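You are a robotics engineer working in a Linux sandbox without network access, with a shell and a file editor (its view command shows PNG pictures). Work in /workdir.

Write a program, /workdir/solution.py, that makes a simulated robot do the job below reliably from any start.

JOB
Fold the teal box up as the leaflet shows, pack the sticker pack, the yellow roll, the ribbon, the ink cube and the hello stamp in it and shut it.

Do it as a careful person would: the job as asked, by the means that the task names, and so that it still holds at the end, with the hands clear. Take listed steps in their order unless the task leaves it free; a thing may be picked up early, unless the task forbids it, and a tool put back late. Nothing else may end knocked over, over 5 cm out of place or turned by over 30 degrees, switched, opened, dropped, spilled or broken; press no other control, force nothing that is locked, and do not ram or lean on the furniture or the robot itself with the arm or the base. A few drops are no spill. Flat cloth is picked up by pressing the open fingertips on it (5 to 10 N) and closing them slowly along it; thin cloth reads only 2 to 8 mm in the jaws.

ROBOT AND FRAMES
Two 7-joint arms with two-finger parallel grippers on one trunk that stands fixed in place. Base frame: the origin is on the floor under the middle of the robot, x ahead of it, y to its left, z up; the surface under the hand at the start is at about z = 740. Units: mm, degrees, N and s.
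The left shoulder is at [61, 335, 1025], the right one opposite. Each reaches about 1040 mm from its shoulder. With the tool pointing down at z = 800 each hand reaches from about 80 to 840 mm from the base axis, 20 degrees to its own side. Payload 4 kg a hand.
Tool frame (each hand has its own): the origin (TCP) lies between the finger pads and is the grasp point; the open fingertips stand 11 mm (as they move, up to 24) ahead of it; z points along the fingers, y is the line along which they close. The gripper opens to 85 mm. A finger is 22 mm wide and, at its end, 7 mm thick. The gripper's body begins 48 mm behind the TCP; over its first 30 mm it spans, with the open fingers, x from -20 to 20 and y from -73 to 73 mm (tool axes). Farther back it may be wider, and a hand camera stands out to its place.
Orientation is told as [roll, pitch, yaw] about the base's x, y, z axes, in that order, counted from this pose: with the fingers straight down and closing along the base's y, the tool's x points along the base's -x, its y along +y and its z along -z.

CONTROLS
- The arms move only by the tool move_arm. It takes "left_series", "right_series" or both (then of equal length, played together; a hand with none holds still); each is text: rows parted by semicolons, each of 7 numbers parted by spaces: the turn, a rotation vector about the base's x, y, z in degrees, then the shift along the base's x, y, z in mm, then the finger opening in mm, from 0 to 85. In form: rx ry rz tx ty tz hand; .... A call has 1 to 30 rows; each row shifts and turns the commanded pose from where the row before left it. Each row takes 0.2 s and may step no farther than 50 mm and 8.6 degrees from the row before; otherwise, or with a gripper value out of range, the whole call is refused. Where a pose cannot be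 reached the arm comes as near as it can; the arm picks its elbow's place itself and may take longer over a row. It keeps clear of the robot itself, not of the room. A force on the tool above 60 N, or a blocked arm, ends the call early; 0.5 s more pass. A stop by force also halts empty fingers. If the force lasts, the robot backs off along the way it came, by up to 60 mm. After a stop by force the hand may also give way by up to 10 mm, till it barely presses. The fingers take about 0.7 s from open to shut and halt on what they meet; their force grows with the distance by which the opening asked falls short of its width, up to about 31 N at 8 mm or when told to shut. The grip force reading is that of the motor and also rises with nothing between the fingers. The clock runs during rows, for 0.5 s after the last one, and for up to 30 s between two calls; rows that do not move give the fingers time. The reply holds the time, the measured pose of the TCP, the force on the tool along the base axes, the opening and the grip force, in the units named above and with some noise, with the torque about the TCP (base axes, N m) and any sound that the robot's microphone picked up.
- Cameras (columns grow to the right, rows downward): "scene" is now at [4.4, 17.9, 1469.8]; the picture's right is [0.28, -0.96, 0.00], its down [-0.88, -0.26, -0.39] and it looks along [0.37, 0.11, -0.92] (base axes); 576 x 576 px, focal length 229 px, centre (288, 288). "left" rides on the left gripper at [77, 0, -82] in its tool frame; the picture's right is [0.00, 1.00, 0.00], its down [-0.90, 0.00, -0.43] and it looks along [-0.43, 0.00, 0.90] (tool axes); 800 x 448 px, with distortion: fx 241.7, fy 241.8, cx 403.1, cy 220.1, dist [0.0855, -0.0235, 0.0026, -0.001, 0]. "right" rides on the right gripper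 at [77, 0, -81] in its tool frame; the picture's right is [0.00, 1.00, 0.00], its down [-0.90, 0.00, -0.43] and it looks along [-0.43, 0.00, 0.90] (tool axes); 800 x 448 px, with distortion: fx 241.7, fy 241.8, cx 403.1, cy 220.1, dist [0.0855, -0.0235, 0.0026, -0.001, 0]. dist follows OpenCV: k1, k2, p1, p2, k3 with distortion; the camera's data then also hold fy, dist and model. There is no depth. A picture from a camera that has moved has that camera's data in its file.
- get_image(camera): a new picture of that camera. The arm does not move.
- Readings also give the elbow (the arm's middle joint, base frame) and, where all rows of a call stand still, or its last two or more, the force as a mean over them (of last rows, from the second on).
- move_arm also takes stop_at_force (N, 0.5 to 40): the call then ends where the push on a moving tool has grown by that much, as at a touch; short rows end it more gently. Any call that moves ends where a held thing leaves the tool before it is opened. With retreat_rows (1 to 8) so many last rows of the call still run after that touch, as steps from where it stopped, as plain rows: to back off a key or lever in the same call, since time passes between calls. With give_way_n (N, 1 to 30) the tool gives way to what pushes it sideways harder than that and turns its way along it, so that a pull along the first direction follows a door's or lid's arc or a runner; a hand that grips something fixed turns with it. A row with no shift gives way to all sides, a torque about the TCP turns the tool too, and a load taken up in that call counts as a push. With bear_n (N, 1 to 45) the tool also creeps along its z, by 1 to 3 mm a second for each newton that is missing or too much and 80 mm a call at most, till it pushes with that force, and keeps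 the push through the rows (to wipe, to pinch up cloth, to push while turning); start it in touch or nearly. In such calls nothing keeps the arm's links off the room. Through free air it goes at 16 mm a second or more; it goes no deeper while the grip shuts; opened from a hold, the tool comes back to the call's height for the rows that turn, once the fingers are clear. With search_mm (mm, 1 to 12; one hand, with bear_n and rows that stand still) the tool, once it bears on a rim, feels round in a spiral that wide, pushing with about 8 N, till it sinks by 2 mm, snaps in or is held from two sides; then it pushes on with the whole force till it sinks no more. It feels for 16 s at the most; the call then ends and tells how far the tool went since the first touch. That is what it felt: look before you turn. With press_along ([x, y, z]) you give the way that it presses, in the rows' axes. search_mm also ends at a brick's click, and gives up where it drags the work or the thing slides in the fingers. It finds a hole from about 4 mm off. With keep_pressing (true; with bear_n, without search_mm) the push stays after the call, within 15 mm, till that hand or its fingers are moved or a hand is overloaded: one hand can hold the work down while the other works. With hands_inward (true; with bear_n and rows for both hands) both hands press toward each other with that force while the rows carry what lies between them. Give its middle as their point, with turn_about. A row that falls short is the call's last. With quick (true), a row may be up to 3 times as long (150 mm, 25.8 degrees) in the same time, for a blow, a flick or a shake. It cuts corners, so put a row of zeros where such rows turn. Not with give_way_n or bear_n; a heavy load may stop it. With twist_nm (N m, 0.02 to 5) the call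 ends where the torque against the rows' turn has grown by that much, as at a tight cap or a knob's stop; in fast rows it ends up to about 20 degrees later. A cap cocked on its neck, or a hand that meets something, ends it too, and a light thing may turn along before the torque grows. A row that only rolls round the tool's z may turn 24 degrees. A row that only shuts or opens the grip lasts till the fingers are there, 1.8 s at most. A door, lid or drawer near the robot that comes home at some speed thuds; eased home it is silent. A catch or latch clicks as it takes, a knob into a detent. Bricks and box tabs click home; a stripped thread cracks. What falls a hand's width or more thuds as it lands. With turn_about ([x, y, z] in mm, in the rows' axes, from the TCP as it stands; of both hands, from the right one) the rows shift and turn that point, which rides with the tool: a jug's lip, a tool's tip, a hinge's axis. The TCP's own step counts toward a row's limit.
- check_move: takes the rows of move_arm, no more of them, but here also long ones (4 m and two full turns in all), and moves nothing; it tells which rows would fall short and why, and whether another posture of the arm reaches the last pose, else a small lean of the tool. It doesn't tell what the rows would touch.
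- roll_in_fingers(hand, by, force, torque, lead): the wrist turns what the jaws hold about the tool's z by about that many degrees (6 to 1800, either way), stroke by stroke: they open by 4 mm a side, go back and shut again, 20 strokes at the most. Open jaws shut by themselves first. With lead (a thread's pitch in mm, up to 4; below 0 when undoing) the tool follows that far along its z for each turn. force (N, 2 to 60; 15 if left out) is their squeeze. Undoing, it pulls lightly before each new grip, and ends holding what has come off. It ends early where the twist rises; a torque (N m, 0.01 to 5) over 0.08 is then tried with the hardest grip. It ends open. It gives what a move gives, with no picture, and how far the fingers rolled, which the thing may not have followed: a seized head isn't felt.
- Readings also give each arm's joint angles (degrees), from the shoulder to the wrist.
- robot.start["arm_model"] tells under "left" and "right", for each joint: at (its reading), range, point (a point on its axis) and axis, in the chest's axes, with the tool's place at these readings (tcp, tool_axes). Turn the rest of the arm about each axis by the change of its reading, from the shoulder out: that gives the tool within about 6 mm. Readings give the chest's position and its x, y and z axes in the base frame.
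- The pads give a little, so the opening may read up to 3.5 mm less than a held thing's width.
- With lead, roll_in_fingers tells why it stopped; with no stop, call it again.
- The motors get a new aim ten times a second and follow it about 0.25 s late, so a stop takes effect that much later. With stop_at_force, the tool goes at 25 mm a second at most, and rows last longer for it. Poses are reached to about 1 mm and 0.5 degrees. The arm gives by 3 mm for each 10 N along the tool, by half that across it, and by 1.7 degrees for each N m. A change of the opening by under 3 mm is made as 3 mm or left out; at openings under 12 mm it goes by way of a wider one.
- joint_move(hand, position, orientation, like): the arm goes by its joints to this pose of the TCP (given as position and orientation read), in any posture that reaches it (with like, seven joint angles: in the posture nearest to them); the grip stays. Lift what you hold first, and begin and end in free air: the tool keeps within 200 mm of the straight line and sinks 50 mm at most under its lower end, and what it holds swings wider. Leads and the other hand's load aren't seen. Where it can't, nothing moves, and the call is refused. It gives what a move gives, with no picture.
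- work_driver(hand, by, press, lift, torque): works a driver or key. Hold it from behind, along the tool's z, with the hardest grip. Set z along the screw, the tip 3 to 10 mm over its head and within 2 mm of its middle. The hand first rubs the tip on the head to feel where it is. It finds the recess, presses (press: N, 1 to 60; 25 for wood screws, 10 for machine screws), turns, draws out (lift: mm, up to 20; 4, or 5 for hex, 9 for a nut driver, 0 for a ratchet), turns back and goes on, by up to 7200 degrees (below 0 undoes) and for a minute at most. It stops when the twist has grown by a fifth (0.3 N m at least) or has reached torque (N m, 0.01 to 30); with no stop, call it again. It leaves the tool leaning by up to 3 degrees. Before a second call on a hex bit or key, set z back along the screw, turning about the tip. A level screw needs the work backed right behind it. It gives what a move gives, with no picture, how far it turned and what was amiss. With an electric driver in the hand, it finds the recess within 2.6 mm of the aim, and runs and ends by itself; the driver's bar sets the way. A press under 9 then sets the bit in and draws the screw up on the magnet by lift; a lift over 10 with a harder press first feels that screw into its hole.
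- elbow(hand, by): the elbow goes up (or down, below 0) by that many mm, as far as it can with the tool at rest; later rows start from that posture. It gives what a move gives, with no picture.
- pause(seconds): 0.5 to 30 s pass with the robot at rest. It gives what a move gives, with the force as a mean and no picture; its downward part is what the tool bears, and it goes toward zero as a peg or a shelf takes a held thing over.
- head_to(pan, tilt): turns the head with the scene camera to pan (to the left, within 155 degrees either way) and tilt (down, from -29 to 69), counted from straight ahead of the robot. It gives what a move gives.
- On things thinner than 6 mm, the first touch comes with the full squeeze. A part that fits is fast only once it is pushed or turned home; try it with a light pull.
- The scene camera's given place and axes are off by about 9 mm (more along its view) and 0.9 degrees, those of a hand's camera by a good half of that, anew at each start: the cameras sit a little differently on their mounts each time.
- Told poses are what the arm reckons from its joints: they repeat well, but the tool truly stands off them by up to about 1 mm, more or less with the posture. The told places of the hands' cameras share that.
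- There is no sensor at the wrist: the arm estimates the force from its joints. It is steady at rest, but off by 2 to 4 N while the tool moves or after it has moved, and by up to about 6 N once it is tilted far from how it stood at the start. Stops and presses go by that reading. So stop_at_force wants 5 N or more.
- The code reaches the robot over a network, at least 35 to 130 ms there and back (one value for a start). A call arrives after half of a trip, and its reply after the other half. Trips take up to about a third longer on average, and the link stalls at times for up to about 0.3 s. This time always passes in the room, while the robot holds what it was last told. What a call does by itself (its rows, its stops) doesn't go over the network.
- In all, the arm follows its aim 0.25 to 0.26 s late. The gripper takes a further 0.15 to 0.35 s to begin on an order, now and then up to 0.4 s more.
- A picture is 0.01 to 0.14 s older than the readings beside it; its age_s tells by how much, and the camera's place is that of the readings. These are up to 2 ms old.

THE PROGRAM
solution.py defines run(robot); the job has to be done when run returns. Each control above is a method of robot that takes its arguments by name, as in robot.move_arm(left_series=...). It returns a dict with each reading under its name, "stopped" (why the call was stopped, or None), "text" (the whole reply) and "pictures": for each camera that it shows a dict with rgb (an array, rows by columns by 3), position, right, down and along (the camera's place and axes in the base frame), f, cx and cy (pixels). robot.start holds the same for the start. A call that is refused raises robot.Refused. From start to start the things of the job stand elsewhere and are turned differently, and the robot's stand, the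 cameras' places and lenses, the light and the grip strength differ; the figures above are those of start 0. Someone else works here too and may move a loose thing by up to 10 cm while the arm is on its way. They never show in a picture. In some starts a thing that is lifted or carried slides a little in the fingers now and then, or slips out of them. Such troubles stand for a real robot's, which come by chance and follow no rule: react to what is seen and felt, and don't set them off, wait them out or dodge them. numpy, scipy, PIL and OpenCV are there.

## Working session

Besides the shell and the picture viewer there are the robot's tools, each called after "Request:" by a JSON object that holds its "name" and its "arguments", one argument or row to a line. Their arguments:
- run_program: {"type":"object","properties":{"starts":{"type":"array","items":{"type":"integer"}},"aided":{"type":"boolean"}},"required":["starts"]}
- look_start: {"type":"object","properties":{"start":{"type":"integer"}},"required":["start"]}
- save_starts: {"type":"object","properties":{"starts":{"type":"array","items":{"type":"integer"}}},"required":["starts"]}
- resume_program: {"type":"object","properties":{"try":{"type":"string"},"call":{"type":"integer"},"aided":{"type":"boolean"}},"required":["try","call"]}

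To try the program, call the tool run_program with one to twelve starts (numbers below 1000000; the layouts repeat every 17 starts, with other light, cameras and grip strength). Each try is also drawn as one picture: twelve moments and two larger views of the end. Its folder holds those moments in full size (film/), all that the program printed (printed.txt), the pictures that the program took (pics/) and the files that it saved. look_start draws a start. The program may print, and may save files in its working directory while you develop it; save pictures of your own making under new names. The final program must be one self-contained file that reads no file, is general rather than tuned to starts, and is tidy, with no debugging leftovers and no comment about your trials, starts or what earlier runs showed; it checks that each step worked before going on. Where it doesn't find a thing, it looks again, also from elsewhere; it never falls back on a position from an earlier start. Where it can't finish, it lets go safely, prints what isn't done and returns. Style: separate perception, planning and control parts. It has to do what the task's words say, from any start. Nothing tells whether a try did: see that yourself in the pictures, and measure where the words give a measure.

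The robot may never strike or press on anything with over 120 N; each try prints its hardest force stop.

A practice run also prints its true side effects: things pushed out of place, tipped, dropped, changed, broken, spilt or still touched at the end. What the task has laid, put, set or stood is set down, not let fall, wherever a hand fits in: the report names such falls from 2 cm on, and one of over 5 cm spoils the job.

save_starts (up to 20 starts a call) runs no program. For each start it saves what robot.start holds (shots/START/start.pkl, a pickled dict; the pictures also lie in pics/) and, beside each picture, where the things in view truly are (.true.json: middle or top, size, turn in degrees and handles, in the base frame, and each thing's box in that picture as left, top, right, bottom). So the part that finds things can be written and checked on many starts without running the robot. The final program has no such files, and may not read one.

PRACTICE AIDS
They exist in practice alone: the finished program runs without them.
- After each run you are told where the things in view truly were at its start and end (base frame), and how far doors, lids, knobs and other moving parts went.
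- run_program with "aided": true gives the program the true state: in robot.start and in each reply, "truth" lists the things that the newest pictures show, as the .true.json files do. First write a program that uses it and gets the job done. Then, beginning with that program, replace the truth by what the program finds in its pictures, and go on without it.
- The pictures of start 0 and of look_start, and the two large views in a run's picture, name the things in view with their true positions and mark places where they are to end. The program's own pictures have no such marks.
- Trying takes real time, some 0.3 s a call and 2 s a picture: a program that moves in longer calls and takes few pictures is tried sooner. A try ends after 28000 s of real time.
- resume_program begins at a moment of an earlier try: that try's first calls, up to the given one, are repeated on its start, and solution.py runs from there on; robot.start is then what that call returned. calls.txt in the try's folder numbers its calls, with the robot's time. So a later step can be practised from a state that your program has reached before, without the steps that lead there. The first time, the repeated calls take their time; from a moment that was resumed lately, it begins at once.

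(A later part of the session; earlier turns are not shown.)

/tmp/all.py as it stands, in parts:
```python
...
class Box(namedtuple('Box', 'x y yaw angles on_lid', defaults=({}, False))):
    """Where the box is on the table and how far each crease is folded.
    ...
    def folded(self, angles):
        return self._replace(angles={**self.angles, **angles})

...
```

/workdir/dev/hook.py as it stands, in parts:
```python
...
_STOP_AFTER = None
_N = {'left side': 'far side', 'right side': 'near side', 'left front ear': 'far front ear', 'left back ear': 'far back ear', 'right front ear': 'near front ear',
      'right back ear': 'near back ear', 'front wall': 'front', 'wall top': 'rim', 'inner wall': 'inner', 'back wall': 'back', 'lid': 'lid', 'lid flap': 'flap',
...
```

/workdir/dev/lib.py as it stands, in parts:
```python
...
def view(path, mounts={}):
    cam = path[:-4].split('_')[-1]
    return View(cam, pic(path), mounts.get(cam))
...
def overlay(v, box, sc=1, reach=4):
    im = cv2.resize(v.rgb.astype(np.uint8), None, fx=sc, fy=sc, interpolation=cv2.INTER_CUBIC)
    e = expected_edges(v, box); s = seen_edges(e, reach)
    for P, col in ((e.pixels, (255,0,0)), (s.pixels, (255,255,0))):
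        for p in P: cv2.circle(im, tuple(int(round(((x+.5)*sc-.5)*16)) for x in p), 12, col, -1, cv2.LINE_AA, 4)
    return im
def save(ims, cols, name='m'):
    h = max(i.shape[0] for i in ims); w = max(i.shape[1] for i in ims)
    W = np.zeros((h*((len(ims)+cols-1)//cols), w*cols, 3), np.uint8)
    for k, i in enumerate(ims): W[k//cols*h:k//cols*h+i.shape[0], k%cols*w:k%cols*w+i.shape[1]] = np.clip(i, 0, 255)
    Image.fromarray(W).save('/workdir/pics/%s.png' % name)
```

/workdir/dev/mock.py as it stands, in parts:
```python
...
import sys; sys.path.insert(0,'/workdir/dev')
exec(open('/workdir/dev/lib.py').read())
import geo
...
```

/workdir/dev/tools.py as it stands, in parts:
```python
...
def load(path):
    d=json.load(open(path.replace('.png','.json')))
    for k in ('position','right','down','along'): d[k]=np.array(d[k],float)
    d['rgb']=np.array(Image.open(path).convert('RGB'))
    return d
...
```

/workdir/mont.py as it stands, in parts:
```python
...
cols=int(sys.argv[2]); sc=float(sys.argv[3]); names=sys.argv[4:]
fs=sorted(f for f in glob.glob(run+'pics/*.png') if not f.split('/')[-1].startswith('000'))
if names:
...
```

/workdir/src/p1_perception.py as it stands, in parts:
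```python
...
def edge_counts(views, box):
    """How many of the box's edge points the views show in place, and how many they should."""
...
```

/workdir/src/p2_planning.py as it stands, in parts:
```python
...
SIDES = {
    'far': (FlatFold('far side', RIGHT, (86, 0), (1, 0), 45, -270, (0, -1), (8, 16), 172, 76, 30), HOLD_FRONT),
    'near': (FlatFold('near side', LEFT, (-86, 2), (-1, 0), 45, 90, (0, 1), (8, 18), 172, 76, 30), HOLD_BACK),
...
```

View /workdir/runs/043_start14/film.png

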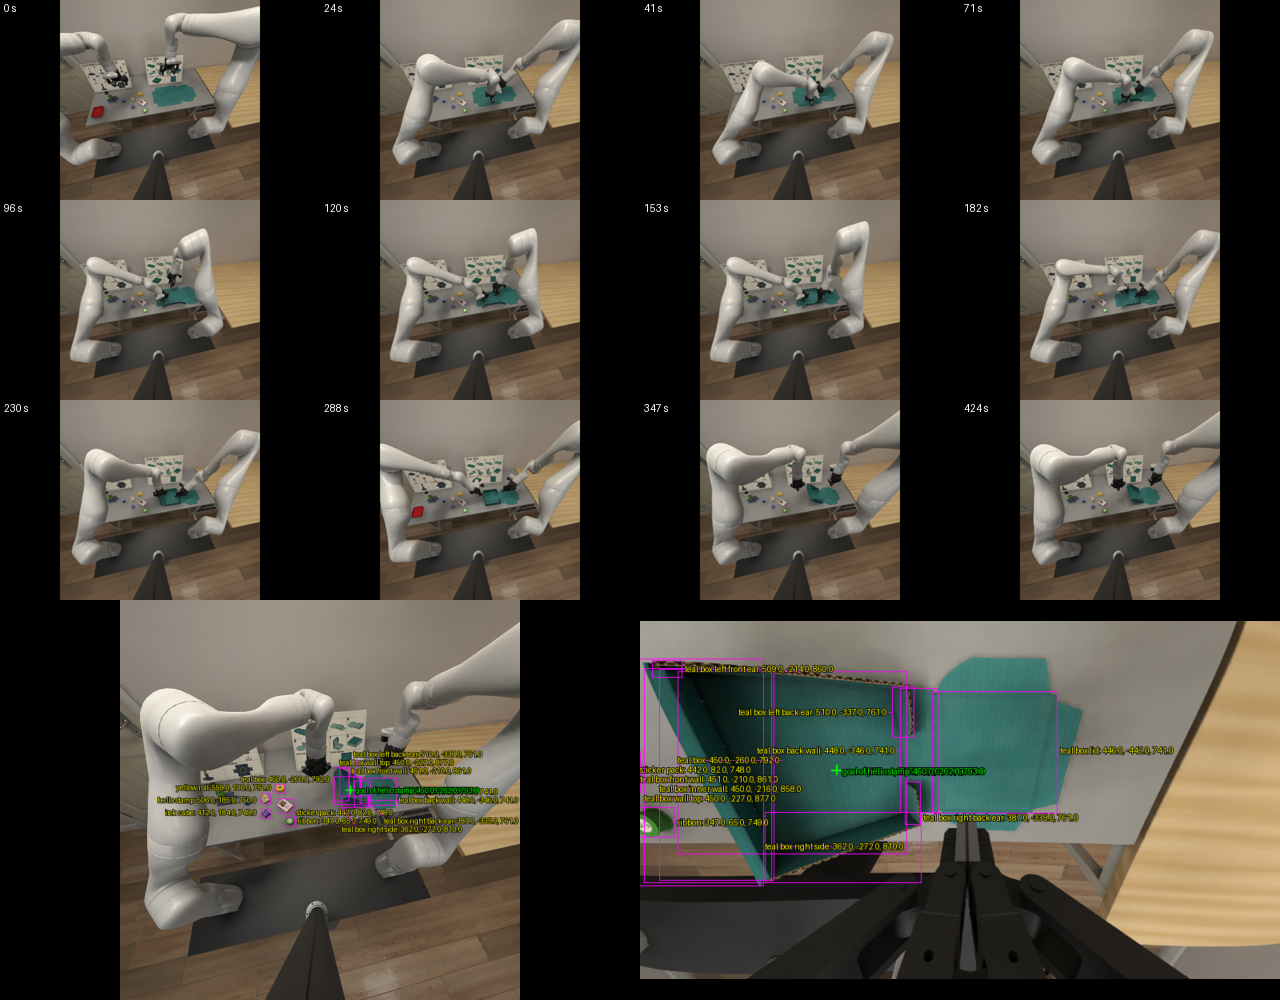

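```bash
cd /workdir; ls runs/043_start10/pics | grep png | tr '\n' ' '; grep -n "get_image" runs/043_start10/log.txt | sed -n 7,14p; cat > /tmp/t1.py <<'EOF'
exec(open('/workdir/dev/lib.py').read())
R='/workdir/runs/043_start10/'
mounts=pickle.load(open(R+'state1.pkl','rb'))[2]['mounts']; print(mounts)
fs=sorted(glob.glob(R+'pics/*.png'))[3:]
vs=[view(f,mounts) for f in fs[10:12]]
b=Box(503.4,-99.2,-33.2,{'far side':83,'far front ear':-14,'far back ear':-14})
save([overlay(v,b,1) for v in vs]+[overlay(v,b.folded({'far side':120,'far front ear':0,'far back ear':0}),1) for v in vs],2)
for a in range(60,124,4): print(a, edge_counts(vs,b.folded({'far side':a})), edge_counts(vs,b.folded({'far side':a,'far front ear':0,'far back ear':0})))
EOF
python3 /tmp/t1.py
```

```text
000_left.png 000_right.png 000_scene.png 001_scene.png 003_left.png 004_right.png 007_left.png 008_right.png 010_left.png 011_right.png 014_left.png 015_right.png 023_right.png 038_left.png 039_right.png 051_left.png 052_right.png 055_left.png 056_right.png 063_left.png 078_left.png 079_right.png 089_left.png 090_right.png 095_left.png 096_right.png 105_right.png 110_left.png 111_right.png 118_left.png 119_right.png 127_left.png 128_right.png 135_left.png 136_right.png 11:10 t12   . get_image {'camera': 'right'} pic 7
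15:12 t20   . get_image {'camera': 'left'} pic 8
16:13 t20   . get_image {'camera': 'right'} pic 9
24:20 t29   . get_image {'camera': 'right'} pic 10
36:31 t57   . get_image {'camera': 'left'} pic 11
37:32 t57   . get_image {'camera': 'right'} pic 12
47:41 t77   . get_image {'camera': 'left'} pic 13
48:42 t77   . get_image {'camera': 'right'} pic 14
{'left': array([-0.31,  0.08,  0.6 ,  1.96, -1.01,  8.89, -0.29]), 'right': array([-0.44,  0.5 , -0.97,  5.41,  3.09, -7.35, -0.07]), 'scene': array([ 0.41, -0.34, -0.71, -1.03, -2.63, -1.3 , -0.03])}
60 (274, np.int64(442)) (261, np.int64(419))
64 (277, np.int64(443)) (258, np.int64(415))
68 (293, np.int64(453)) (259, np.int64(413))
72 (301, np.int64(458)) (261, np.int64(406))
76 (292, np.int64(449)) (257, np.int64(395))
80 (324, np.int64(479)) (265, np.int64(396))
84 (359, np.int64(482)) (316, np.int64(428))
88 (298, np.int64(469)) (247, np.int64(391))
92 (293, np.int64(460)) (247, np.int64(401))
96 (303, np.int64(493)) (290, np.int64(453))
100 (290, np.int64(502)) (306, np.int64(476))
104 (288, np.int64(494)) (305, np.int64(474))
108 (286, np.int64(481)) (303, np.int64(462))
112 (287, np.int64(484)) (311, np.int64(466))
116 (296, np.int64(496)) (318, np.int64(476))
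120 (311, np.int64(512)) (337, np.int64(498))
```

View /workdir/pics/m.png

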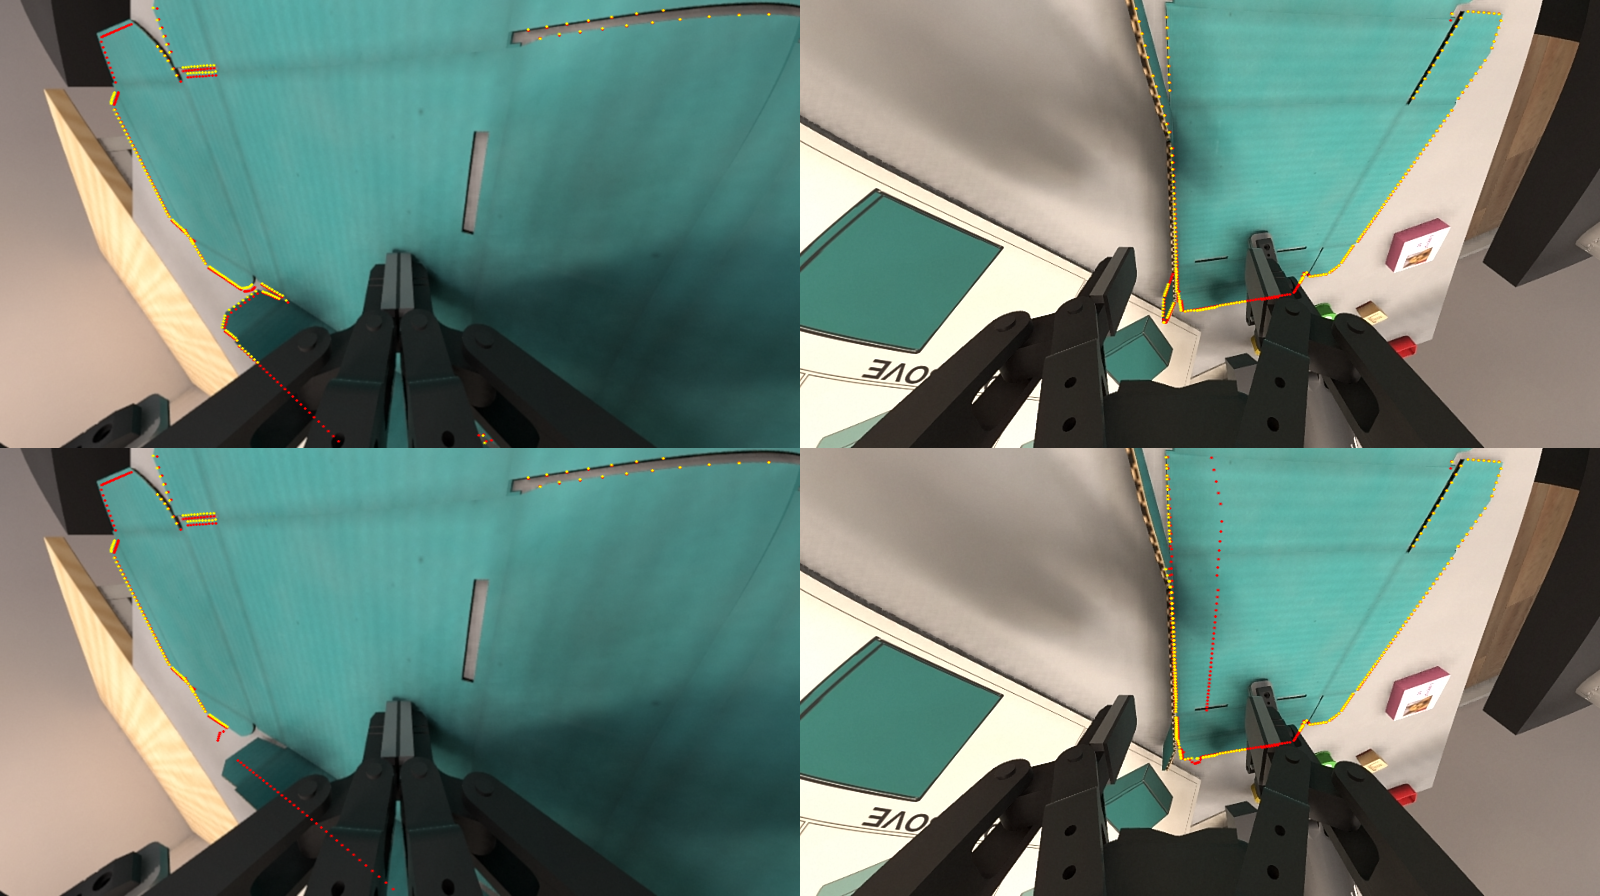

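```bash
cd /workdir && ls && wc -l src/*.py dev/*.py && cat mk.sh lg.sh && cat src/p0_model.py
```

```text
dev
last.sh
lg.sh
mk.sh
mont.py
pics
runs
shots
solution.py
src
start0
   139 src/p0_model.py
   514 src/p1_perception.py
   497 src/p2_planning.py
   640 src/p3_control.py
    21 dev/base0.py
    88 dev/base1.py
   133 dev/base2.py
    27 dev/e1.py
    19 dev/e10.py
     5 dev/e11.py
    17 dev/e12.py
    24 dev/e13.py
     6 dev/e14.py
    24 dev/e15.py
    16 dev/e16.py
    22 dev/e17.py
    20 dev/e2.py
    19 dev/e3.py
    23 dev/e4.py
    26 dev/e5.py
    19 dev/e6.py
    28 dev/e7.py
    13 dev/e8.py
    10 dev/e9.py
    97 dev/geo.py
    68 dev/hook.py
   119 dev/job.py
    28 dev/lib.py
   100 dev/mock.py
   140 dev/steps.py
    23 dev/tools.py
  2925 total
#!/bin/bash
# mk.sh [resume-state|-] [stop-after]
cd /workdir; cat src/p*.py dev/hook.py > solution.py
if [ -n "$1" ] && [ "$1" != - ]; then sed -i "s#^_RESUME = None#_RESUME = '/workdir/runs/$1'#" solution.py; python3 -c "import pickle;print('call', pickle.load(open('/workdir/runs/$1','rb'))[1])"; fi
if [ -n "$2" ]; then sed -i "s#^_STOP_AFTER = None#_STOP_AFTER = $2#" solution.py; fi
python3 -c "import solution"
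#!/bin/bash
# lg.sh run [all] [from] [to]
f=$(ls -d /workdir/runs/$1*/ | tail -1)log.txt
if [ "$2" = all ]; then awk -v a=${3:-0} -v b=${4:-9999} '$1>=a && $1<=b' $f | grep -v get_image | sed 's/\. / /g; s/\.\]/]/g; s/  */ /g; s/\[ /[/g; s/-0\([] ]\)/0\1/g'; else grep -v '^[0-9]* t[0-9]*   \.' $f | awk -v a=${3:-0} -v b=${4:-9999} '$1>=a && $1<=b' | sed 's/  */ /g; s/\[ /[/g'; fi | cut -c1-${W:-260}
"""Folds the teal mailer box, packs five things in it and shuts it.

Lengths are in mm, angles in degrees, forces in N.  The box frame has its origin on the table
under the middle of the box's base; v points to the front wall, u to the far side and z up.
"""
import itertools
import math
import re
from collections import namedtuple

import cv2
import numpy as np
from scipy.spatial.transform import Rotation

LEFT, RIGHT = 'left', 'right'
HANDS = (LEFT, RIGHT)
TABLE_TOP = 740.0


class Setback(Exception):
    """A try at a step went wrong; the step may be tried again."""


class Failure(Exception):
    """A step cannot be done."""


def vec(*values):
    return np.array(values, float)


def sind(angle):
    return math.sin(math.radians(angle))


def cosd(angle):
    return math.cos(math.radians(angle))


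def wrap(angle, period=360):
    return (angle + period / 2) % period - period / 2


def rotation(vector):
    """The matrix of a rotation vector in degrees."""
    return cv2.Rodrigues(np.radians(np.asarray(vector, float)))[0]


def about_z(angle):
    return rotation((0, 0, angle))


def other(hand):
    return LEFT if hand == RIGHT else RIGHT


# ======================================================================================
# The box
# ======================================================================================

CARD = 3.0
Panel = namedtuple('Panel', 'parent point axis outline')


def _panels():
    """Each panel of the flat blank: its hinge on its parent and its convex outline."""
    def span(half, v0, v1):
        return [(-half, v0), (half, v0), (half, v1), (-half, v1)]

    panels = {
        'base': Panel(None, None, None, span(86, -81, 81)),
        'front': Panel('base', (0, 81), (1, 0, 0), span(87.2, 81, 126.5)),
        'rim': Panel('front', (0, 126.5), (1, 0, 0), span(83, 126.5, 133.5)),
        'inner': Panel('rim', (0, 133.5), (1, 0, 0), [(-82.8, 133.5), (82.8, 133.5), (80, 176), (-80, 176)]),
        'back': Panel('base', (0, -81), (-1, 0, 0), span(86, -126, -81)),
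        'lid': Panel('back', (0, -126), (-1, 0, 0), span(81, -277, -126)),
        'flap': Panel('lid', (0, -277), (-1, 0, 0), [(-65.4, -315.4), (65.4, -315.4), (77.8, -277), (-77.8, -277)]),
    }
    for side, s in (('far', 1), ('near', -1)):
        def mirrored(*outline):
            return [(s * u, v) for u, v in outline][::s]

        panels[side + ' side'] = Panel('base', (86 * s, 0), (0, -s, 0), mirrored(
            (86, -79), (130.9, -79), (130.9, 77.5), (86, 77.5)))
        panels[side + ' front ear'] = Panel(side + ' side', (0, 77.5), (1, 0, 0), mirrored(
            (89, 77.5), (128.5, 77.5), (128.5, 117.2), (118.6, 136.9), (89, 136.9)))
        panels[side + ' back ear'] = Panel(side + ' side', (0, -79), (-1, 0, 0), mirrored(
            (89.4, -130.3), (118.8, -130.3), (129.2, -110.3), (129.2, -79), (89.4, -79)))
        panels[side + ' wing'] = Panel('lid', (81 * s, 0), (0, -s, 0), mirrored(
            (81, -273), (118.6, -257.7), (118.6, -173.3), (107.5, -152), (93.8, -136.8), (81, -132)))
        panels[side + ' tab'] = Panel('inner', (0, 176), (1, 0, 0), mirrored(
            (30, 176), (63, 176), (63, 179), (30, 179)))
    return panels


PANELS = _panels()


class Box(namedtuple('Box', 'x y yaw angles on_lid', defaults=({}, False))):
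    """Where the box is on the table and how far each crease is folded.

    With `on_lid`, the back wall and the lid lie on the table and the tray is tipped up instead.
    """

    @property
    def origin(self):
        return vec(self.x, self.y, TABLE_TOP)

    def moved(self, x, y, yaw):
        return self._replace(x=x, y=y, yaw=yaw)

    def folded(self, angles):
        return self._replace(angles={**self.angles, **angles})

    def angle(self, name):
        return self.angles.get(name, 0.0)

    def to_base(self, points):
        return np.asarray(points, float) @ about_z(self.yaw).T + self.origin

    def from_base(self, points):
        return (np.asarray(points, float) - self.origin) @ about_z(self.yaw)

    def distance_to(self, box):
        """How far the box's front and back ends lie from those of another place, at most."""
        ends = [(0, 150, 0), (0, -200, 0)]
        return np.linalg.norm(self.to_base(ends) - box.to_base(ends), axis=1).max()

    def frames(self):
        """For each panel, the turn and the shift that take it from the flat blank to its place."""
        def hinged(frame, panel, angle):
            fold, point = rotation(vec(*panel.axis) * angle), vec(*panel.point, CARD / 2)
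            return frame[0] @ fold, frame[0] @ (point - fold @ point) + frame[1]

        frames = {'base': hinged((about_z(self.yaw), self.origin), PANELS['back'], -self.angle('back') * self.on_lid)}
        for name, panel in PANELS.items():
            if panel.parent:
                frames[name] = hinged(frames[panel.parent], panel, self.angle(name))
        return np.array([f[0] for f in frames.values()]), np.array([f[1] for f in frames.values()])
```

```bash
cd /workdir && cat src/p1_perception.py
```

```text
# ======================================================================================
# Perception
# ======================================================================================

class View:
    """A picture with its camera.  `mount` corrects the told camera: turn, shift, edge bleed."""

    def __init__(self, camera, picture, mount=None):
        self.camera = camera
        self.rgb = np.asarray(picture['rgb'], np.float32)
        self.told_position = vec(*picture['position'])
        axes = np.array([picture['right'], picture['down'], picture['along']], float).T
        self.told_axes = Rotation.from_matrix(axes).as_matrix()
        self.focal = vec(picture['f'], picture.get('fy') or picture['f'])
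        self.centre = vec(picture['cx'], picture['cy'])
        dist = picture.get('dist')
        self.dist = np.zeros(5) if dist is None else vec(*dist)
        self.set_mount(np.zeros(7) if mount is None else mount)

    def set_mount(self, mount):
        self.axes = self.told_axes @ rotation(mount[:3])
        self.position = self.told_position + self.told_axes @ mount[3:6]
        self.bleed = mount[6]

    def project(self, points):
        """Pixels of points; those out of the lens's field land far outside the picture."""
        local = (np.asarray(points, float) - self.position) @ self.axes
        depth = np.maximum(local[..., 2], 1e-3)
        x, y = local[..., 0] / depth, local[..., 1] / depth
        r2 = np.minimum(x * x + y * y, 3.6)
        k1, k2, p1, p2, k3 = self.dist
        radial = 1 + r2 * (k1 + r2 * (k2 + r2 * k3))
        bent = np.stack([x * radial + 2 * p1 * x * y + p2 * (r2 + 2 * x * x),
                         y * radial + 2 * p2 * x * y + p1 * (r2 + 2 * y * y)], -1)
        return np.where(r2[..., None] < 3.6, self.centre + self.focal * bent, -1e4)

    def rays(self, pixels):
        matrix = np.array([[self.focal[0], 0, self.centre[0]], [0, self.focal[1], self.centre[1]], [0, 0, 1]])
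        flat = cv2.undistortPoints(np.asarray(pixels, float).reshape(-1, 1, 2), matrix, self.dist)[:, 0]
        return np.c_[flat, np.ones(len(flat))] @ self.axes.T

    def on_plane(self, pixels, z):
        rays = self.rays(pixels)
        return self.position + rays * ((z - self.position[2]) / np.minimum(rays[:, 2], -1e-3))[:, None]

    def shows(self, pixels, margin=2):
        size = vec(*self.rgb.shape[1::-1])
        return ((pixels >= margin) & (pixels <= size - 1 - margin)).all(-1)

    def colours(self, pixels):
        pixels = np.asarray(pixels, np.float32)
        grid = pixels.reshape(-1, pixels.shape[-2], 2)
        found = cv2.remap(self.rgb, grid[..., 0], grid[..., 1], cv2.INTER_LINEAR)
        return found.reshape(*pixels.shape[:-1], 3)


class Plan:
    """A view redrawn on a level plane, its rows along the base's x and its columns along y."""

    def __init__(self, view, corner, size, z, step):
        self.view, self.corner, self.z, self.step = view, vec(*corner), z, step
        self.x, self.y = np.meshgrid(*(c + np.arange(0.0, s, step) for c, s in zip(corner, size)), indexing='ij')
        self.rgb = view.colours(view.project(np.stack([self.x, self.y, np.full_like(self.x, z)], -1)))

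    def place(self, cells):
        """The x and y of OpenCV points (column, row)."""
        return self.corner + self.step * np.asarray(cells, float)[..., ::-1]

    def flatten(self, points):
        """The x and y at which the plan shows these points."""
        eye = self.view.position
        return (eye + (points - eye) * ((self.z - eye[2]) / np.minimum(points[:, 2] - eye[2], -20))[:, None])[:, :2]

    def shadow_of(self, points):
        """The cells that the convex body with these corners covers."""
        cells = np.round(8 * (self.flatten(points) - self.corner)[:, ::-1] / self.step).astype(np.int32)
        return cv2.fillConvexPoly(np.zeros(self.x.shape, np.uint8), cv2.convexHull(cells), 1, shift=3) > 0

    def disc(self, diameter):
        cells = 2 * int(diameter / self.step / 2) + 1
        return cv2.getStructuringElement(cv2.MORPH_ELLIPSE, (cells, cells))

    def morph(self, mask, operation, diameter):
        return cv2.morphologyEx(mask.astype(np.uint8), operation, self.disc(diameter)) > 0

    def against_table(self, sample):
        """The colours divided by that of the bare table nearby, which fills most of `sample`."""
        table = np.median(self.rgb[sample], 0) + 1
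        for blur in (90, 35):
            bare = is_table((self.rgb + 1) / table, 1.3).astype(np.float32)[..., None] * sample[..., None]
            size = (max(8, self.rgb.shape[1] // 4), max(8, self.rgb.shape[0] // 4))
            sums = cv2.resize(np.dstack([(self.rgb + 1) * bare + 1e-3 * table, bare + 1e-3]).astype(np.float32),
                              size, interpolation=cv2.INTER_AREA)
            sums = cv2.resize(cv2.GaussianBlur(sums, (0, 0), blur / self.step / 4), self.rgb.shape[1::-1])
            table = sums[..., :3] / sums[..., 3:]
        return cv2.GaussianBlur(((self.rgb + 1) / table).astype(np.float32), (0, 0), 0.7)


def is_teal(rgb):
    r, g, b = np.moveaxis(rgb, -1, 0)
    return (g - r > 0.14 * (g + r) + 3) & (b > 0.62 * g) & (b < 1.3 * g)


def is_black(rgb):
    return rgb.max(-1) < 48


def is_table(ratio, brightest=1.2):
    """For colours relative to the table's: grey, from its own brightness down to a shadow's."""
    grey = ratio.max(-1) < 1.14 * ratio.min(-1)
    return grey & (ratio.mean(-1) > 0.6) & (ratio.mean(-1) < brightest)


def _outline_samples(step=4.0):
    """Points along each panel's outline: panel, place, outward direction, whether it is cut."""
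    rows = []
    for index, (name, panel) in enumerate(PANELS.items()):
        corners = np.array(panel.outline, float)
        for a, b in zip(corners, np.roll(corners, -1, 0)):
            length = np.linalg.norm(b - a)
            along = (b - a) / length
            out = vec(along[1], -along[0])
            for s in np.arange(3, length - 2, step):
                beyond = a + s * along + 0.5 * out
                cut = not any(cv2.pointPolygonTest(np.float32(p.outline), tuple(beyond), False) >= 0
                              for p in PANELS.values())
                rows.append((index, *(a + s * along), *out, cut))
    rows = np.array(rows)
    flat = np.zeros((len(rows), 1))
    return rows[:, 0].astype(int), np.c_[rows[:, 1:3], flat], np.c_[rows[:, 3:5], flat], rows[:, 5] > 0


EDGE_PANEL, EDGE_PLACE, EDGE_OUT, EDGE_CUT = _outline_samples()


def placed(frames, panels, points):
    """Points of the flat blank at their places on the folded box."""
    return np.einsum('nij,nj->ni', frames[0][panels], points) + frames[1][panels]


def first_hits(frames, eye, points):
    """For the rays from eye through points: the share of the way at which they first meet card."""
    nearest = np.full(len(points), np.inf)
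    for panel, turn, shift in zip(PANELS.values(), *frames):
        start, rays = (eye - shift) @ turn, (points - eye) @ turn
        corners = np.array(panel.outline, float)
        sides = np.roll(corners, -1, 0) - corners
        for face in (0, CARD):
            share = (face - start[2]) / np.where(np.abs(rays[:, 2]) < 1e-9, 1e-9, rays[:, 2])
            offset = (start[:2] + rays[:, :2] * share[:, None])[:, None] - corners
            inside = (sides[:, 0] * offset[..., 1] - sides[:, 1] * offset[..., 0] >= 0).all(1)
            nearest = np.where(inside & (share > 0), np.minimum(nearest, share), nearest)
    return nearest


Edges = namedtuple('Edges', 'view panels places pixels normals')


def expected_edges(view, box):
    """The places where the view should show a teal face end at a cut or against the room."""
    frames = box.frames()
    turns = frames[0][EDGE_PANEL]
    sight = view.position - placed(frames, EDGE_PANEL, EDGE_PLACE + vec(0, 0, CARD / 2))
    distance = np.linalg.norm(sight, axis=1)
    sight = np.einsum('nij,ni->nj', turns, sight) / distance[:, None]
    places = EDGE_PLACE + np.outer(sight[:, 2] > 0, vec(0, 0, CARD))
    points = placed(frames, EDGE_PANEL, places)
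    pixels = view.project(points)
    along = np.cross(vec(0, 0, 1), EDGE_OUT)
    tangents = view.project(placed(frames, EDGE_PANEL, places + along)) - pixels
    cut_width = CARD * (sight * EDGE_OUT).sum(1) * EDGE_CUT * view.focal[0] / distance
    across = np.outer(np.sign(sight[:, 2]) * (cut_width > 0), vec(0, 0, -1))
    outward = view.project(placed(frames, EDGE_PANEL, places + EDGE_OUT + across)) - pixels
    normals = tangents[:, ::-1] * vec(1, -1) / np.maximum(np.linalg.norm(tangents, axis=1), 1e-9)[:, None]
    normals *= np.sign((normals * outward).sum(1))[:, None]
    keep = view.shows(pixels, 5) & ((np.abs(sight[:, 2]) > 0.12) | (cut_width > 1.5))
    keep &= (1 - first_hits(frames, view.position, points)) * distance < 2
    index = np.flatnonzero(keep)
    if len(index):
        beside = view.position + view.rays(pixels[index] + 3 * normals[index])
        open_air = np.isinf(first_hits(frames, view.position, beside))
        index = index[open_air | (cut_width[index] > 1.5)]
    return Edges(view, EDGE_PANEL[index], places[index], pixels[index], normals[index])


def seen_edges(edges, reach):
    """The edges moved, by up to `reach` pixels, to where teal does end in the picture."""
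    if not len(edges.pixels):
        return edges
    offsets = np.arange(-reach - 7, reach + 7.1, 0.5)
    pixels = edges.pixels[:, None] + offsets[:, None] * edges.normals[:, None]
    rgb = edges.view.colours(pixels)
    level = cv2.GaussianBlur(rgb[..., 1] - rgb[..., 0], (5, 1), 1.0)

    def shifted(values, by):
        return np.roll(values, -by, 1)

    drop = shifted(level, -2) - shifted(level, 2)
    teal, black = is_teal(rgb), is_black(rgb)
    good = (drop >= shifted(drop, -1)) & (drop > shifted(drop, 1)) & (np.abs(offsets) <= reach)
    good &= shifted(teal, -4) & shifted(teal, -7) & edges.view.shows(pixels, 4)
    good &= np.minimum(shifted(level, 3), shifted(level, 5)) < 0.35 * shifted(level, -5)
    good &= (drop > 0.35 * shifted(level, -5)) & ~(shifted(black, 8) & shifted(black, 13))
    best = np.where(good, np.abs(offsets), np.inf).argmin(1)
    rows = np.flatnonzero(good.any(1))
    before, peak, after = (drop[rows, best[rows] + k] for k in (-1, 0, 1))
    offset = offsets[best[rows]] + 0.25 * (after - before) / np.maximum(2 * peak - before - after, 1e-6)
    return Edges(edges.view, edges.panels[rows], edges.places[rows],
                 edges.pixels[rows] + offset[:, None] * edges.normals[rows], edges.normals[rows])


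def edge_misses(found, box):
    frames = box.frames()
    return np.concatenate([((e.view.project(placed(frames, e.panels, e.places)) - e.pixels) * e.normals).sum(1)
                           + e.view.bleed for e in found])


def robust_step(misses, values, start, spreads, scale):
    """One Gauss-Newton step on misses(values), held near `start` by the spreads."""
    now = misses(values)
    slopes = np.array([(misses(values + 0.02 * unit) - now) / 0.02 for unit in np.eye(len(values))]).T
    weights = 1 / (1 + (now / scale) ** 2) ** 2 / (2 * scale) ** 2
    normal = slopes.T @ (slopes * weights[:, None]) + np.diag(spreads ** -2.0)
    return values - np.linalg.solve(normal, slopes.T @ (weights * now) + (values - start) / spreads ** 2)


def fit_edges(views, build, spreads, reaches, unsure=()):
    """The values, about zero, for which the box build(values) best matches the views' edges.

    The edges of the panels named in `unsure` are left out.
    """
    values = start = np.zeros(len(spreads))
    sure = np.array([name not in unsure for name in PANELS])
    for reach in reaches:
        box, found = build(values), []
        for view in views:
            edges = expected_edges(view, box)
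            found.append(seen_edges(Edges(view, *(part[sure[edges.panels]] for part in edges[1:])), reach))
        for _ in range(2):
            values = robust_step(lambda v: edge_misses(found, build(v)), values, start,
                                 vec(*spreads), max(0.6, reach / 3))
    return values


def calibrate(views, box):
    """The place of the flat blank and the mounts of the views' cameras, fitted together."""
    cameras = sorted({view.camera for view in views})

    def mounts(values):
        return {camera: values[3 + 7 * i:10 + 7 * i] for i, camera in enumerate(cameras)}

    def build(values):
        for view in views:
            view.set_mount(mounts(values)[view.camera])
        return box.moved(*(vec(*box[:3]) + values[:3]))

    spreads = [20, 20, 4]
    for camera in cameras:
        spreads += [0.8, 0.8, 0.8, 6, 6, 9, 0.2] if camera == 'scene' else [0.6, 0.6, 0.6, 4, 4, 6, 0.3]
    values = fit_edges(views, build, spreads, (36, 26, 18, 12, 8, 5, 3, 2, 2))
    return build(values), mounts(values)


def edge_counts(views, box):
    """How many of the box's edge points the views show in place, and how many they should."""
    found = expected = 0
    for view in views:
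        edges = expected_edges(view, box)
        if len(edges.pixels):
            found += len(seen_edges(edges, 2).pixels)
            expected += (~is_black(view.colours(edges.pixels - 2 * edges.normals))).sum()
    return found, expected


def agreement(views, box):
    found, expected = edge_counts(views, box)
    return found / (expected + 15)


def refine_box(views, box, reaches, unsure=()):
    names = [name for name, angle in box.angles.items() if abs(angle) > 2 and name not in unsure]

    def build(values):
        angles = {name: box.angle(name) + change for name, change in zip(names, values[3:])}
        return box.moved(*(vec(*box[:3]) + values[:3])).folded(angles)

    return build(fit_edges(views, build, [4, 4, 1.5] + [3] * len(names), reaches, unsure))


def measure_box(views, box, choices=()):
    """The box as the views show it; `choices` lists angles that the last step may have left."""
    unsure = set()
    for name, panel in PANELS.items():
        if panel.parent in unsure or any(name in angles for angles in choices):
            unsure.add(name)
    if box.on_lid and 'back' in unsure:
        unsure = set(PANELS) - {'lid', 'flap', 'far wing', 'near wing'}

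    def support(candidate):
        found, expected = edge_counts(views, candidate)
        return found - 0.25 * expected

    box = refine_box(views, box, (12, 7, 4), unsure)
    box = max([box.folded(angles) for angles in choices] or [box], key=support)
    return refine_box(views, box, (4, 3, 2))


def panel_corners(box):
    """The corners of each panel, in the base frame."""
    return [np.c_[panel.outline, np.full(len(panel.outline), CARD)] @ turn.T + shift
            for panel, turn, shift in zip(PANELS.values(), *box.frames())]


def box_shadow(plan, box):
    return np.any([plan.shadow_of(corners) for corners in panel_corners(box)], 0)


def search_box(view, box, yaws):
    """The box, folded as it is, where its shape best covers the teal in the view, or None."""
    plan = Plan(view, (-200, -1200), (1400, 2100), TABLE_TOP + CARD, 5)
    teal = is_teal(plan.rgb).astype(np.float32)
    best, found = 0.5, None
    for yaw in yaws:
        stencil = Plan(view, (box.x - 380, box.y - 380), (760, 760), plan.z, plan.step)
        inside = box_shadow(stencil, box.moved(box.x, box.y, yaw))
        weights = (2.0 * inside - stencil.morph(inside, cv2.MORPH_DILATE, 50)) / inside.sum()
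        _, score, _, cell = cv2.minMaxLoc(cv2.matchTemplate(teal, weights.astype(np.float32), cv2.TM_CCORR))
        if score > best:
            best, found = score, box.moved(*(plan.place(cell) + 380), yaw)
    return found


Table = namedtuple('Table', 'near right leaflets')
LEAFLET_WIDTH, LEAFLET_HEIGHT, LEAFLET_SLOPE = 420, 265, 0.36


def find_table(view, box):
    """The table's near edge (x), its right end (y) and the foot lines of the leaflets on it."""
    plan = Plan(view, (60, -1000), (900, 1700), TABLE_TOP, 2.5)
    card = plan.morph(box_shadow(plan, box), cv2.MORPH_DILATE, 10)
    ratio = plan.against_table((np.abs(plan.x - box.x - 30) < 120) & ~card)
    bare = plan.morph(is_table(ratio, 1.3) & (ratio.mean(-1) > 0.7), cv2.MORPH_OPEN, 10)

    def end_of(places, start, known, axis):
        share = (bare & known).sum(axis) / np.maximum(known.sum(axis), 1)
        gone = places[(places < start) & (share < 0.4)]
        return gone.max() + plan.step / 2 if len(gone) else places[0]

    near = end_of(plan.x[:, 0], box.x, ~card & (np.abs(plan.y - box.y - 100) < 400), 1)
    right = end_of(plan.y[0], box.y - 290, ~card & (np.abs(plan.x - near - 180) < 160), 0)
    return Table(near, right, find_leaflets(plan, (plan.x > near + 150) & (plan.y > right + 20), ratio))


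def find_leaflets(plan, region, ratio):
    """Long straight lines behind which the grey table turns to pale card."""
    def behind(values, by):
        return np.roll(values, -round(by / plan.step), 0)

    light = cv2.GaussianBlur(np.log(plan.rgb.mean(-1) + 1), (0, 0), 1.0)
    rise = behind(light, 2.5) - behind(light, -2.5)
    step = region & (rise >= behind(rise, 2.5)) & (rise > behind(rise, -2.5)) & (rise > 0.04)
    step &= np.maximum(behind(light, 5), behind(light, 15)) > np.maximum(behind(light, -12), behind(light, -22)) + 0.07
    step &= behind(ratio.max(-1) < 1.2 * ratio.min(-1), -15) & behind(ratio.max(-1) < 1.5 * ratio.min(-1), 5)
    points = np.c_[plan.x[step], plan.y[step]]
    feet = []
    while len(points):
        best = points[:0]
        for slant in np.arange(-25, 25.1, 0.5):
            depth = points @ vec(cosd(slant), sind(slant))
            counts, bins = np.histogram(depth, np.arange(0, 1300, 2.0))
            counts = np.convolve(counts, np.ones(3), 'same')
            line = points[np.abs(depth - bins[counts.argmax()] - 1) < 4]
            line = line[line[:, 1].argsort()]
            ends = np.searchsorted(line[:, 1], line[:, 1] + LEAFLET_WIDTH + 10)
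            first = (ends - np.arange(len(line))).argmax()
            best = max(best, line[first:ends[first]], key=len)
        if len(best) * plan.step < 110:
            break
        slope = np.polyfit(best[:, 1], best[:, 0], 1)
        feet.append([vec(np.polyval(slope, y), y) for y in best[[0, -1], 1]])
        hidden = (points[:, 0] > np.polyval(slope, points[:, 1]) - 10) \
            & (np.abs(points[:, 1] - best[[0, -1], 1].mean()) < np.ptp(best[:, 1]) / 2 + 30)
        points = points[~hidden]
    return feet


Kind = namedtuple('Kind', 'length width height round vivid')
KINDS = {
    'ribbon': Kind(42, 42, 18, True, True),
    'ink cube': Kind(33, 33, 19, False, True),
    'yellow roll': Kind(47, 47, 22, True, True),
    'sticker pack': Kind(70, 50, 16, False, False),
    'hello stamp': Kind(50, 30, 20, False, False),
}


class Thing(namedtuple('Thing', 'name x y z yaw')):
    """One of the things to pack; z is the height of its underside, yaw that of its length."""

    @property
    def kind(self):
        return KINDS[self.name]

    def outline(self):
        if self.kind.round:
            turns = np.linspace(0, 2 * np.pi, 32, endpoint=False)
            unit = np.c_[np.cos(turns), np.sin(turns)]
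        else:
            unit = np.array([(1, 1), (-1, 1), (-1, -1), (1, -1)])
        return unit * vec(*self.kind[:2]) / 2 @ about_z(self.yaw)[:2, :2].T + vec(self.x, self.y)

    def corners(self):
        return np.array([(*p, self.z + h) for p in self.outline() for h in (0, self.kind.height)])


def colour_masks(ratio):
    """For each thing, the cells that have its colour."""
    r, g, b = np.moveaxis(ratio, -1, 0)
    lit = ratio.max(-1) > 0.3
    return {
        'ribbon': lit & (g > 1.3 * r) & (b < 0.72 * g),
        'ink cube': lit & (b > 1.2 * g) & (r > 0.98 * g) & (b > 1.08 * r),
        'yellow roll': lit & (b < 0.55 * g) & (g > 0.72 * r) & (g < 1.2 * r),
        'sticker pack': (r > 1.05) & (r > 0.96 * g) & (r < 1.5 * g) & (b > 0.92 * g),
        'hello stamp': lit & (b > 0.42 * g) & (b < 0.9 * g) & (r > 0.98 * g) & (r < 1.6 * g),
    }


def leaflet_corners(foot):
    back = vec(LEAFLET_SLOPE * LEAFLET_HEIGHT, 0, LEAFLET_HEIGHT)
    return np.array([vec(*end, TABLE_TOP) + offset for end in foot for offset in (0, back, vec(200, 0, 0))])


def patches(plan, mask, least, most):
    """The connected parts of a mask, filled to their hulls, with an area in the range (mm2)."""
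    for contour in cv2.findContours(mask.astype(np.uint8), cv2.RETR_EXTERNAL, cv2.CHAIN_APPROX_NONE)[0]:
        hull = cv2.convexHull(contour)
        if least < cv2.contourArea(hull) * plan.step ** 2 < most:
            yield cv2.fillConvexPoly(np.zeros(mask.shape, np.uint8), hull, 1) > 0


def find_things(view, table, box, around=None):
    """The things to pack that the view shows, on the whole table or in a square `around` a place."""
    if around is None:
        plan = Plan(view, (table.near, table.right), (650, 1400), TABLE_TOP + 18, 2.5)
    else:
        plan = Plan(view, vec(*around) - 190, (380, 380), TABLE_TOP + 18, 2.5 if view.camera == 'scene' else 1.25)
    top = (plan.x > table.near + 4) & (plan.y > table.right + 6) & (plan.rgb.max(-1) > 0)
    for foot in table.leaflets:
        top &= ~plan.morph(plan.shadow_of(leaflet_corners(foot)), cv2.MORPH_DILATE, 16)
    card = is_teal(plan.rgb)
    sample = top & ~card & ~is_black(plan.rgb) & (plan.x < table.near + 420)
    if sample.mean() < 0.02:
        return {}
    ratio = plan.against_table(sample)
    colours = colour_masks(ratio)
    grey = (ratio.max(-1) < 1.14 * ratio.min(-1)) & (ratio.mean(-1) < 1.2) & (plan.rgb.min(-1) < 243)
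    cool = (ratio[..., 0] < 0.93 * ratio[..., 1]) & (ratio[..., 2] > 0.8 * ratio[..., 1])
    dark = top & ~card & (ratio.max(-1) < 0.5) & (view.camera == 'scene')
    matter = top & ~grey & ~cool & (ratio.max(-1) > 0.3) | top & colours['ribbon']
    things = {}
    for name, kind in KINDS.items():
        area, found = kind.length * kind.width, []
        seeds = plan.morph(matter & colours[name] if kind.vivid else matter, cv2.MORPH_CLOSE, 2 * plan.step)
        seeds = plan.morph(seeds, cv2.MORPH_OPEN, 2 * plan.step)
        for patch in patches(plan, seeds, 0.35 * area, 2.6 * area):
            if colours[name][patch].mean() < 0.1:
                continue
            body = patch | matter & plan.morph(patch, cv2.MORPH_DILATE, 4 * plan.step * kind.vivid)
            middle = vec(plan.x[patch].mean(), plan.y[patch].mean(), TABLE_TOP)
            middle[2] += CARD * (np.abs(box.from_base(middle)).max() < 85)
            cost, thing = fit_silhouette(plan, Thing(name, *middle, 0), body)
            crowding = dark[plan.morph(patch, cv2.MORPH_DILATE, 40) & ~patch].mean()
            if cost < 1.2 + 0.6 * plan.step:
                found.append((cost + 20 * crowding, thing))
        if found and min(found)[0] < 6:
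            things[name] = min(found)[1]
            matter &= ~plan.morph(plan.shadow_of(things[name].corners()), cv2.MORPH_DILATE, 4 * plan.step)
    return things


def fit_silhouette(plan, guess, mask):
    """The thing placed so that its outline in the plan best matches the mask's, and the misfit."""
    ways = np.array([(cosd(a), sind(a)) for a in range(0, 360, 6)])
    seen = (np.c_[plan.x[mask], plan.y[mask]] @ ways.T).max(0) + plan.step / 2
    slopes = np.c_[ways, np.ones(len(ways))]
    fits = []
    for yaw in [0] if guess.kind.round else np.arange(-90, 90, 1.5):
        misses = seen - (plan.flatten(guess._replace(yaw=yaw).corners()) @ ways.T).max(0)
        weights = np.ones(len(ways))
        for _ in range(4):
            shift = np.linalg.lstsq(slopes * weights[:, None], misses * weights, rcond=None)[0]
            left = np.abs(misses - slopes @ shift)
            weights = 1 / np.sqrt(1 + (left / plan.step) ** 2)
        cost = np.minimum(left, 4 * plan.step).mean() + 0.6 * max(0, abs(shift[2]) - plan.step)
        fits.append((cost, guess._replace(x=guess.x + shift[0], y=guess.y + shift[1], yaw=yaw)))
    return min(fits)


def find_clutter(view, box, table, things):
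    """Whatever else is on the table, as points with a guess of its height."""
    plan = Plan(view, (table.near + 12, table.right + 12), (410, 1300), TABLE_TOP, 5)
    known = [leaflet_corners(foot) for foot in table.leaflets] + [thing.corners() for thing in things]
    card = is_teal(plan.rgb) & plan.morph(box_shadow(plan, box), cv2.MORPH_DILATE, 60)
    known = np.any([card, box_shadow(plan, box)] + [plan.shadow_of(corners) for corners in known], 0)
    free = ~plan.morph(known, cv2.MORPH_DILATE, 20)
    clutter = plan.morph(free & ~is_table(plan.against_table(free), 1.5), cv2.MORPH_OPEN, 10)
    points = [np.zeros((0, 3))]
    for patch in patches(plan, clutter, 300, 25000):
        height = 32 if patch.sum() * plan.step ** 2 < 2500 else 130
        points.append(np.c_[plan.x[patch], plan.y[patch], np.full(patch.sum(), TABLE_TOP + height)][::3])
    return np.vstack(points)
```

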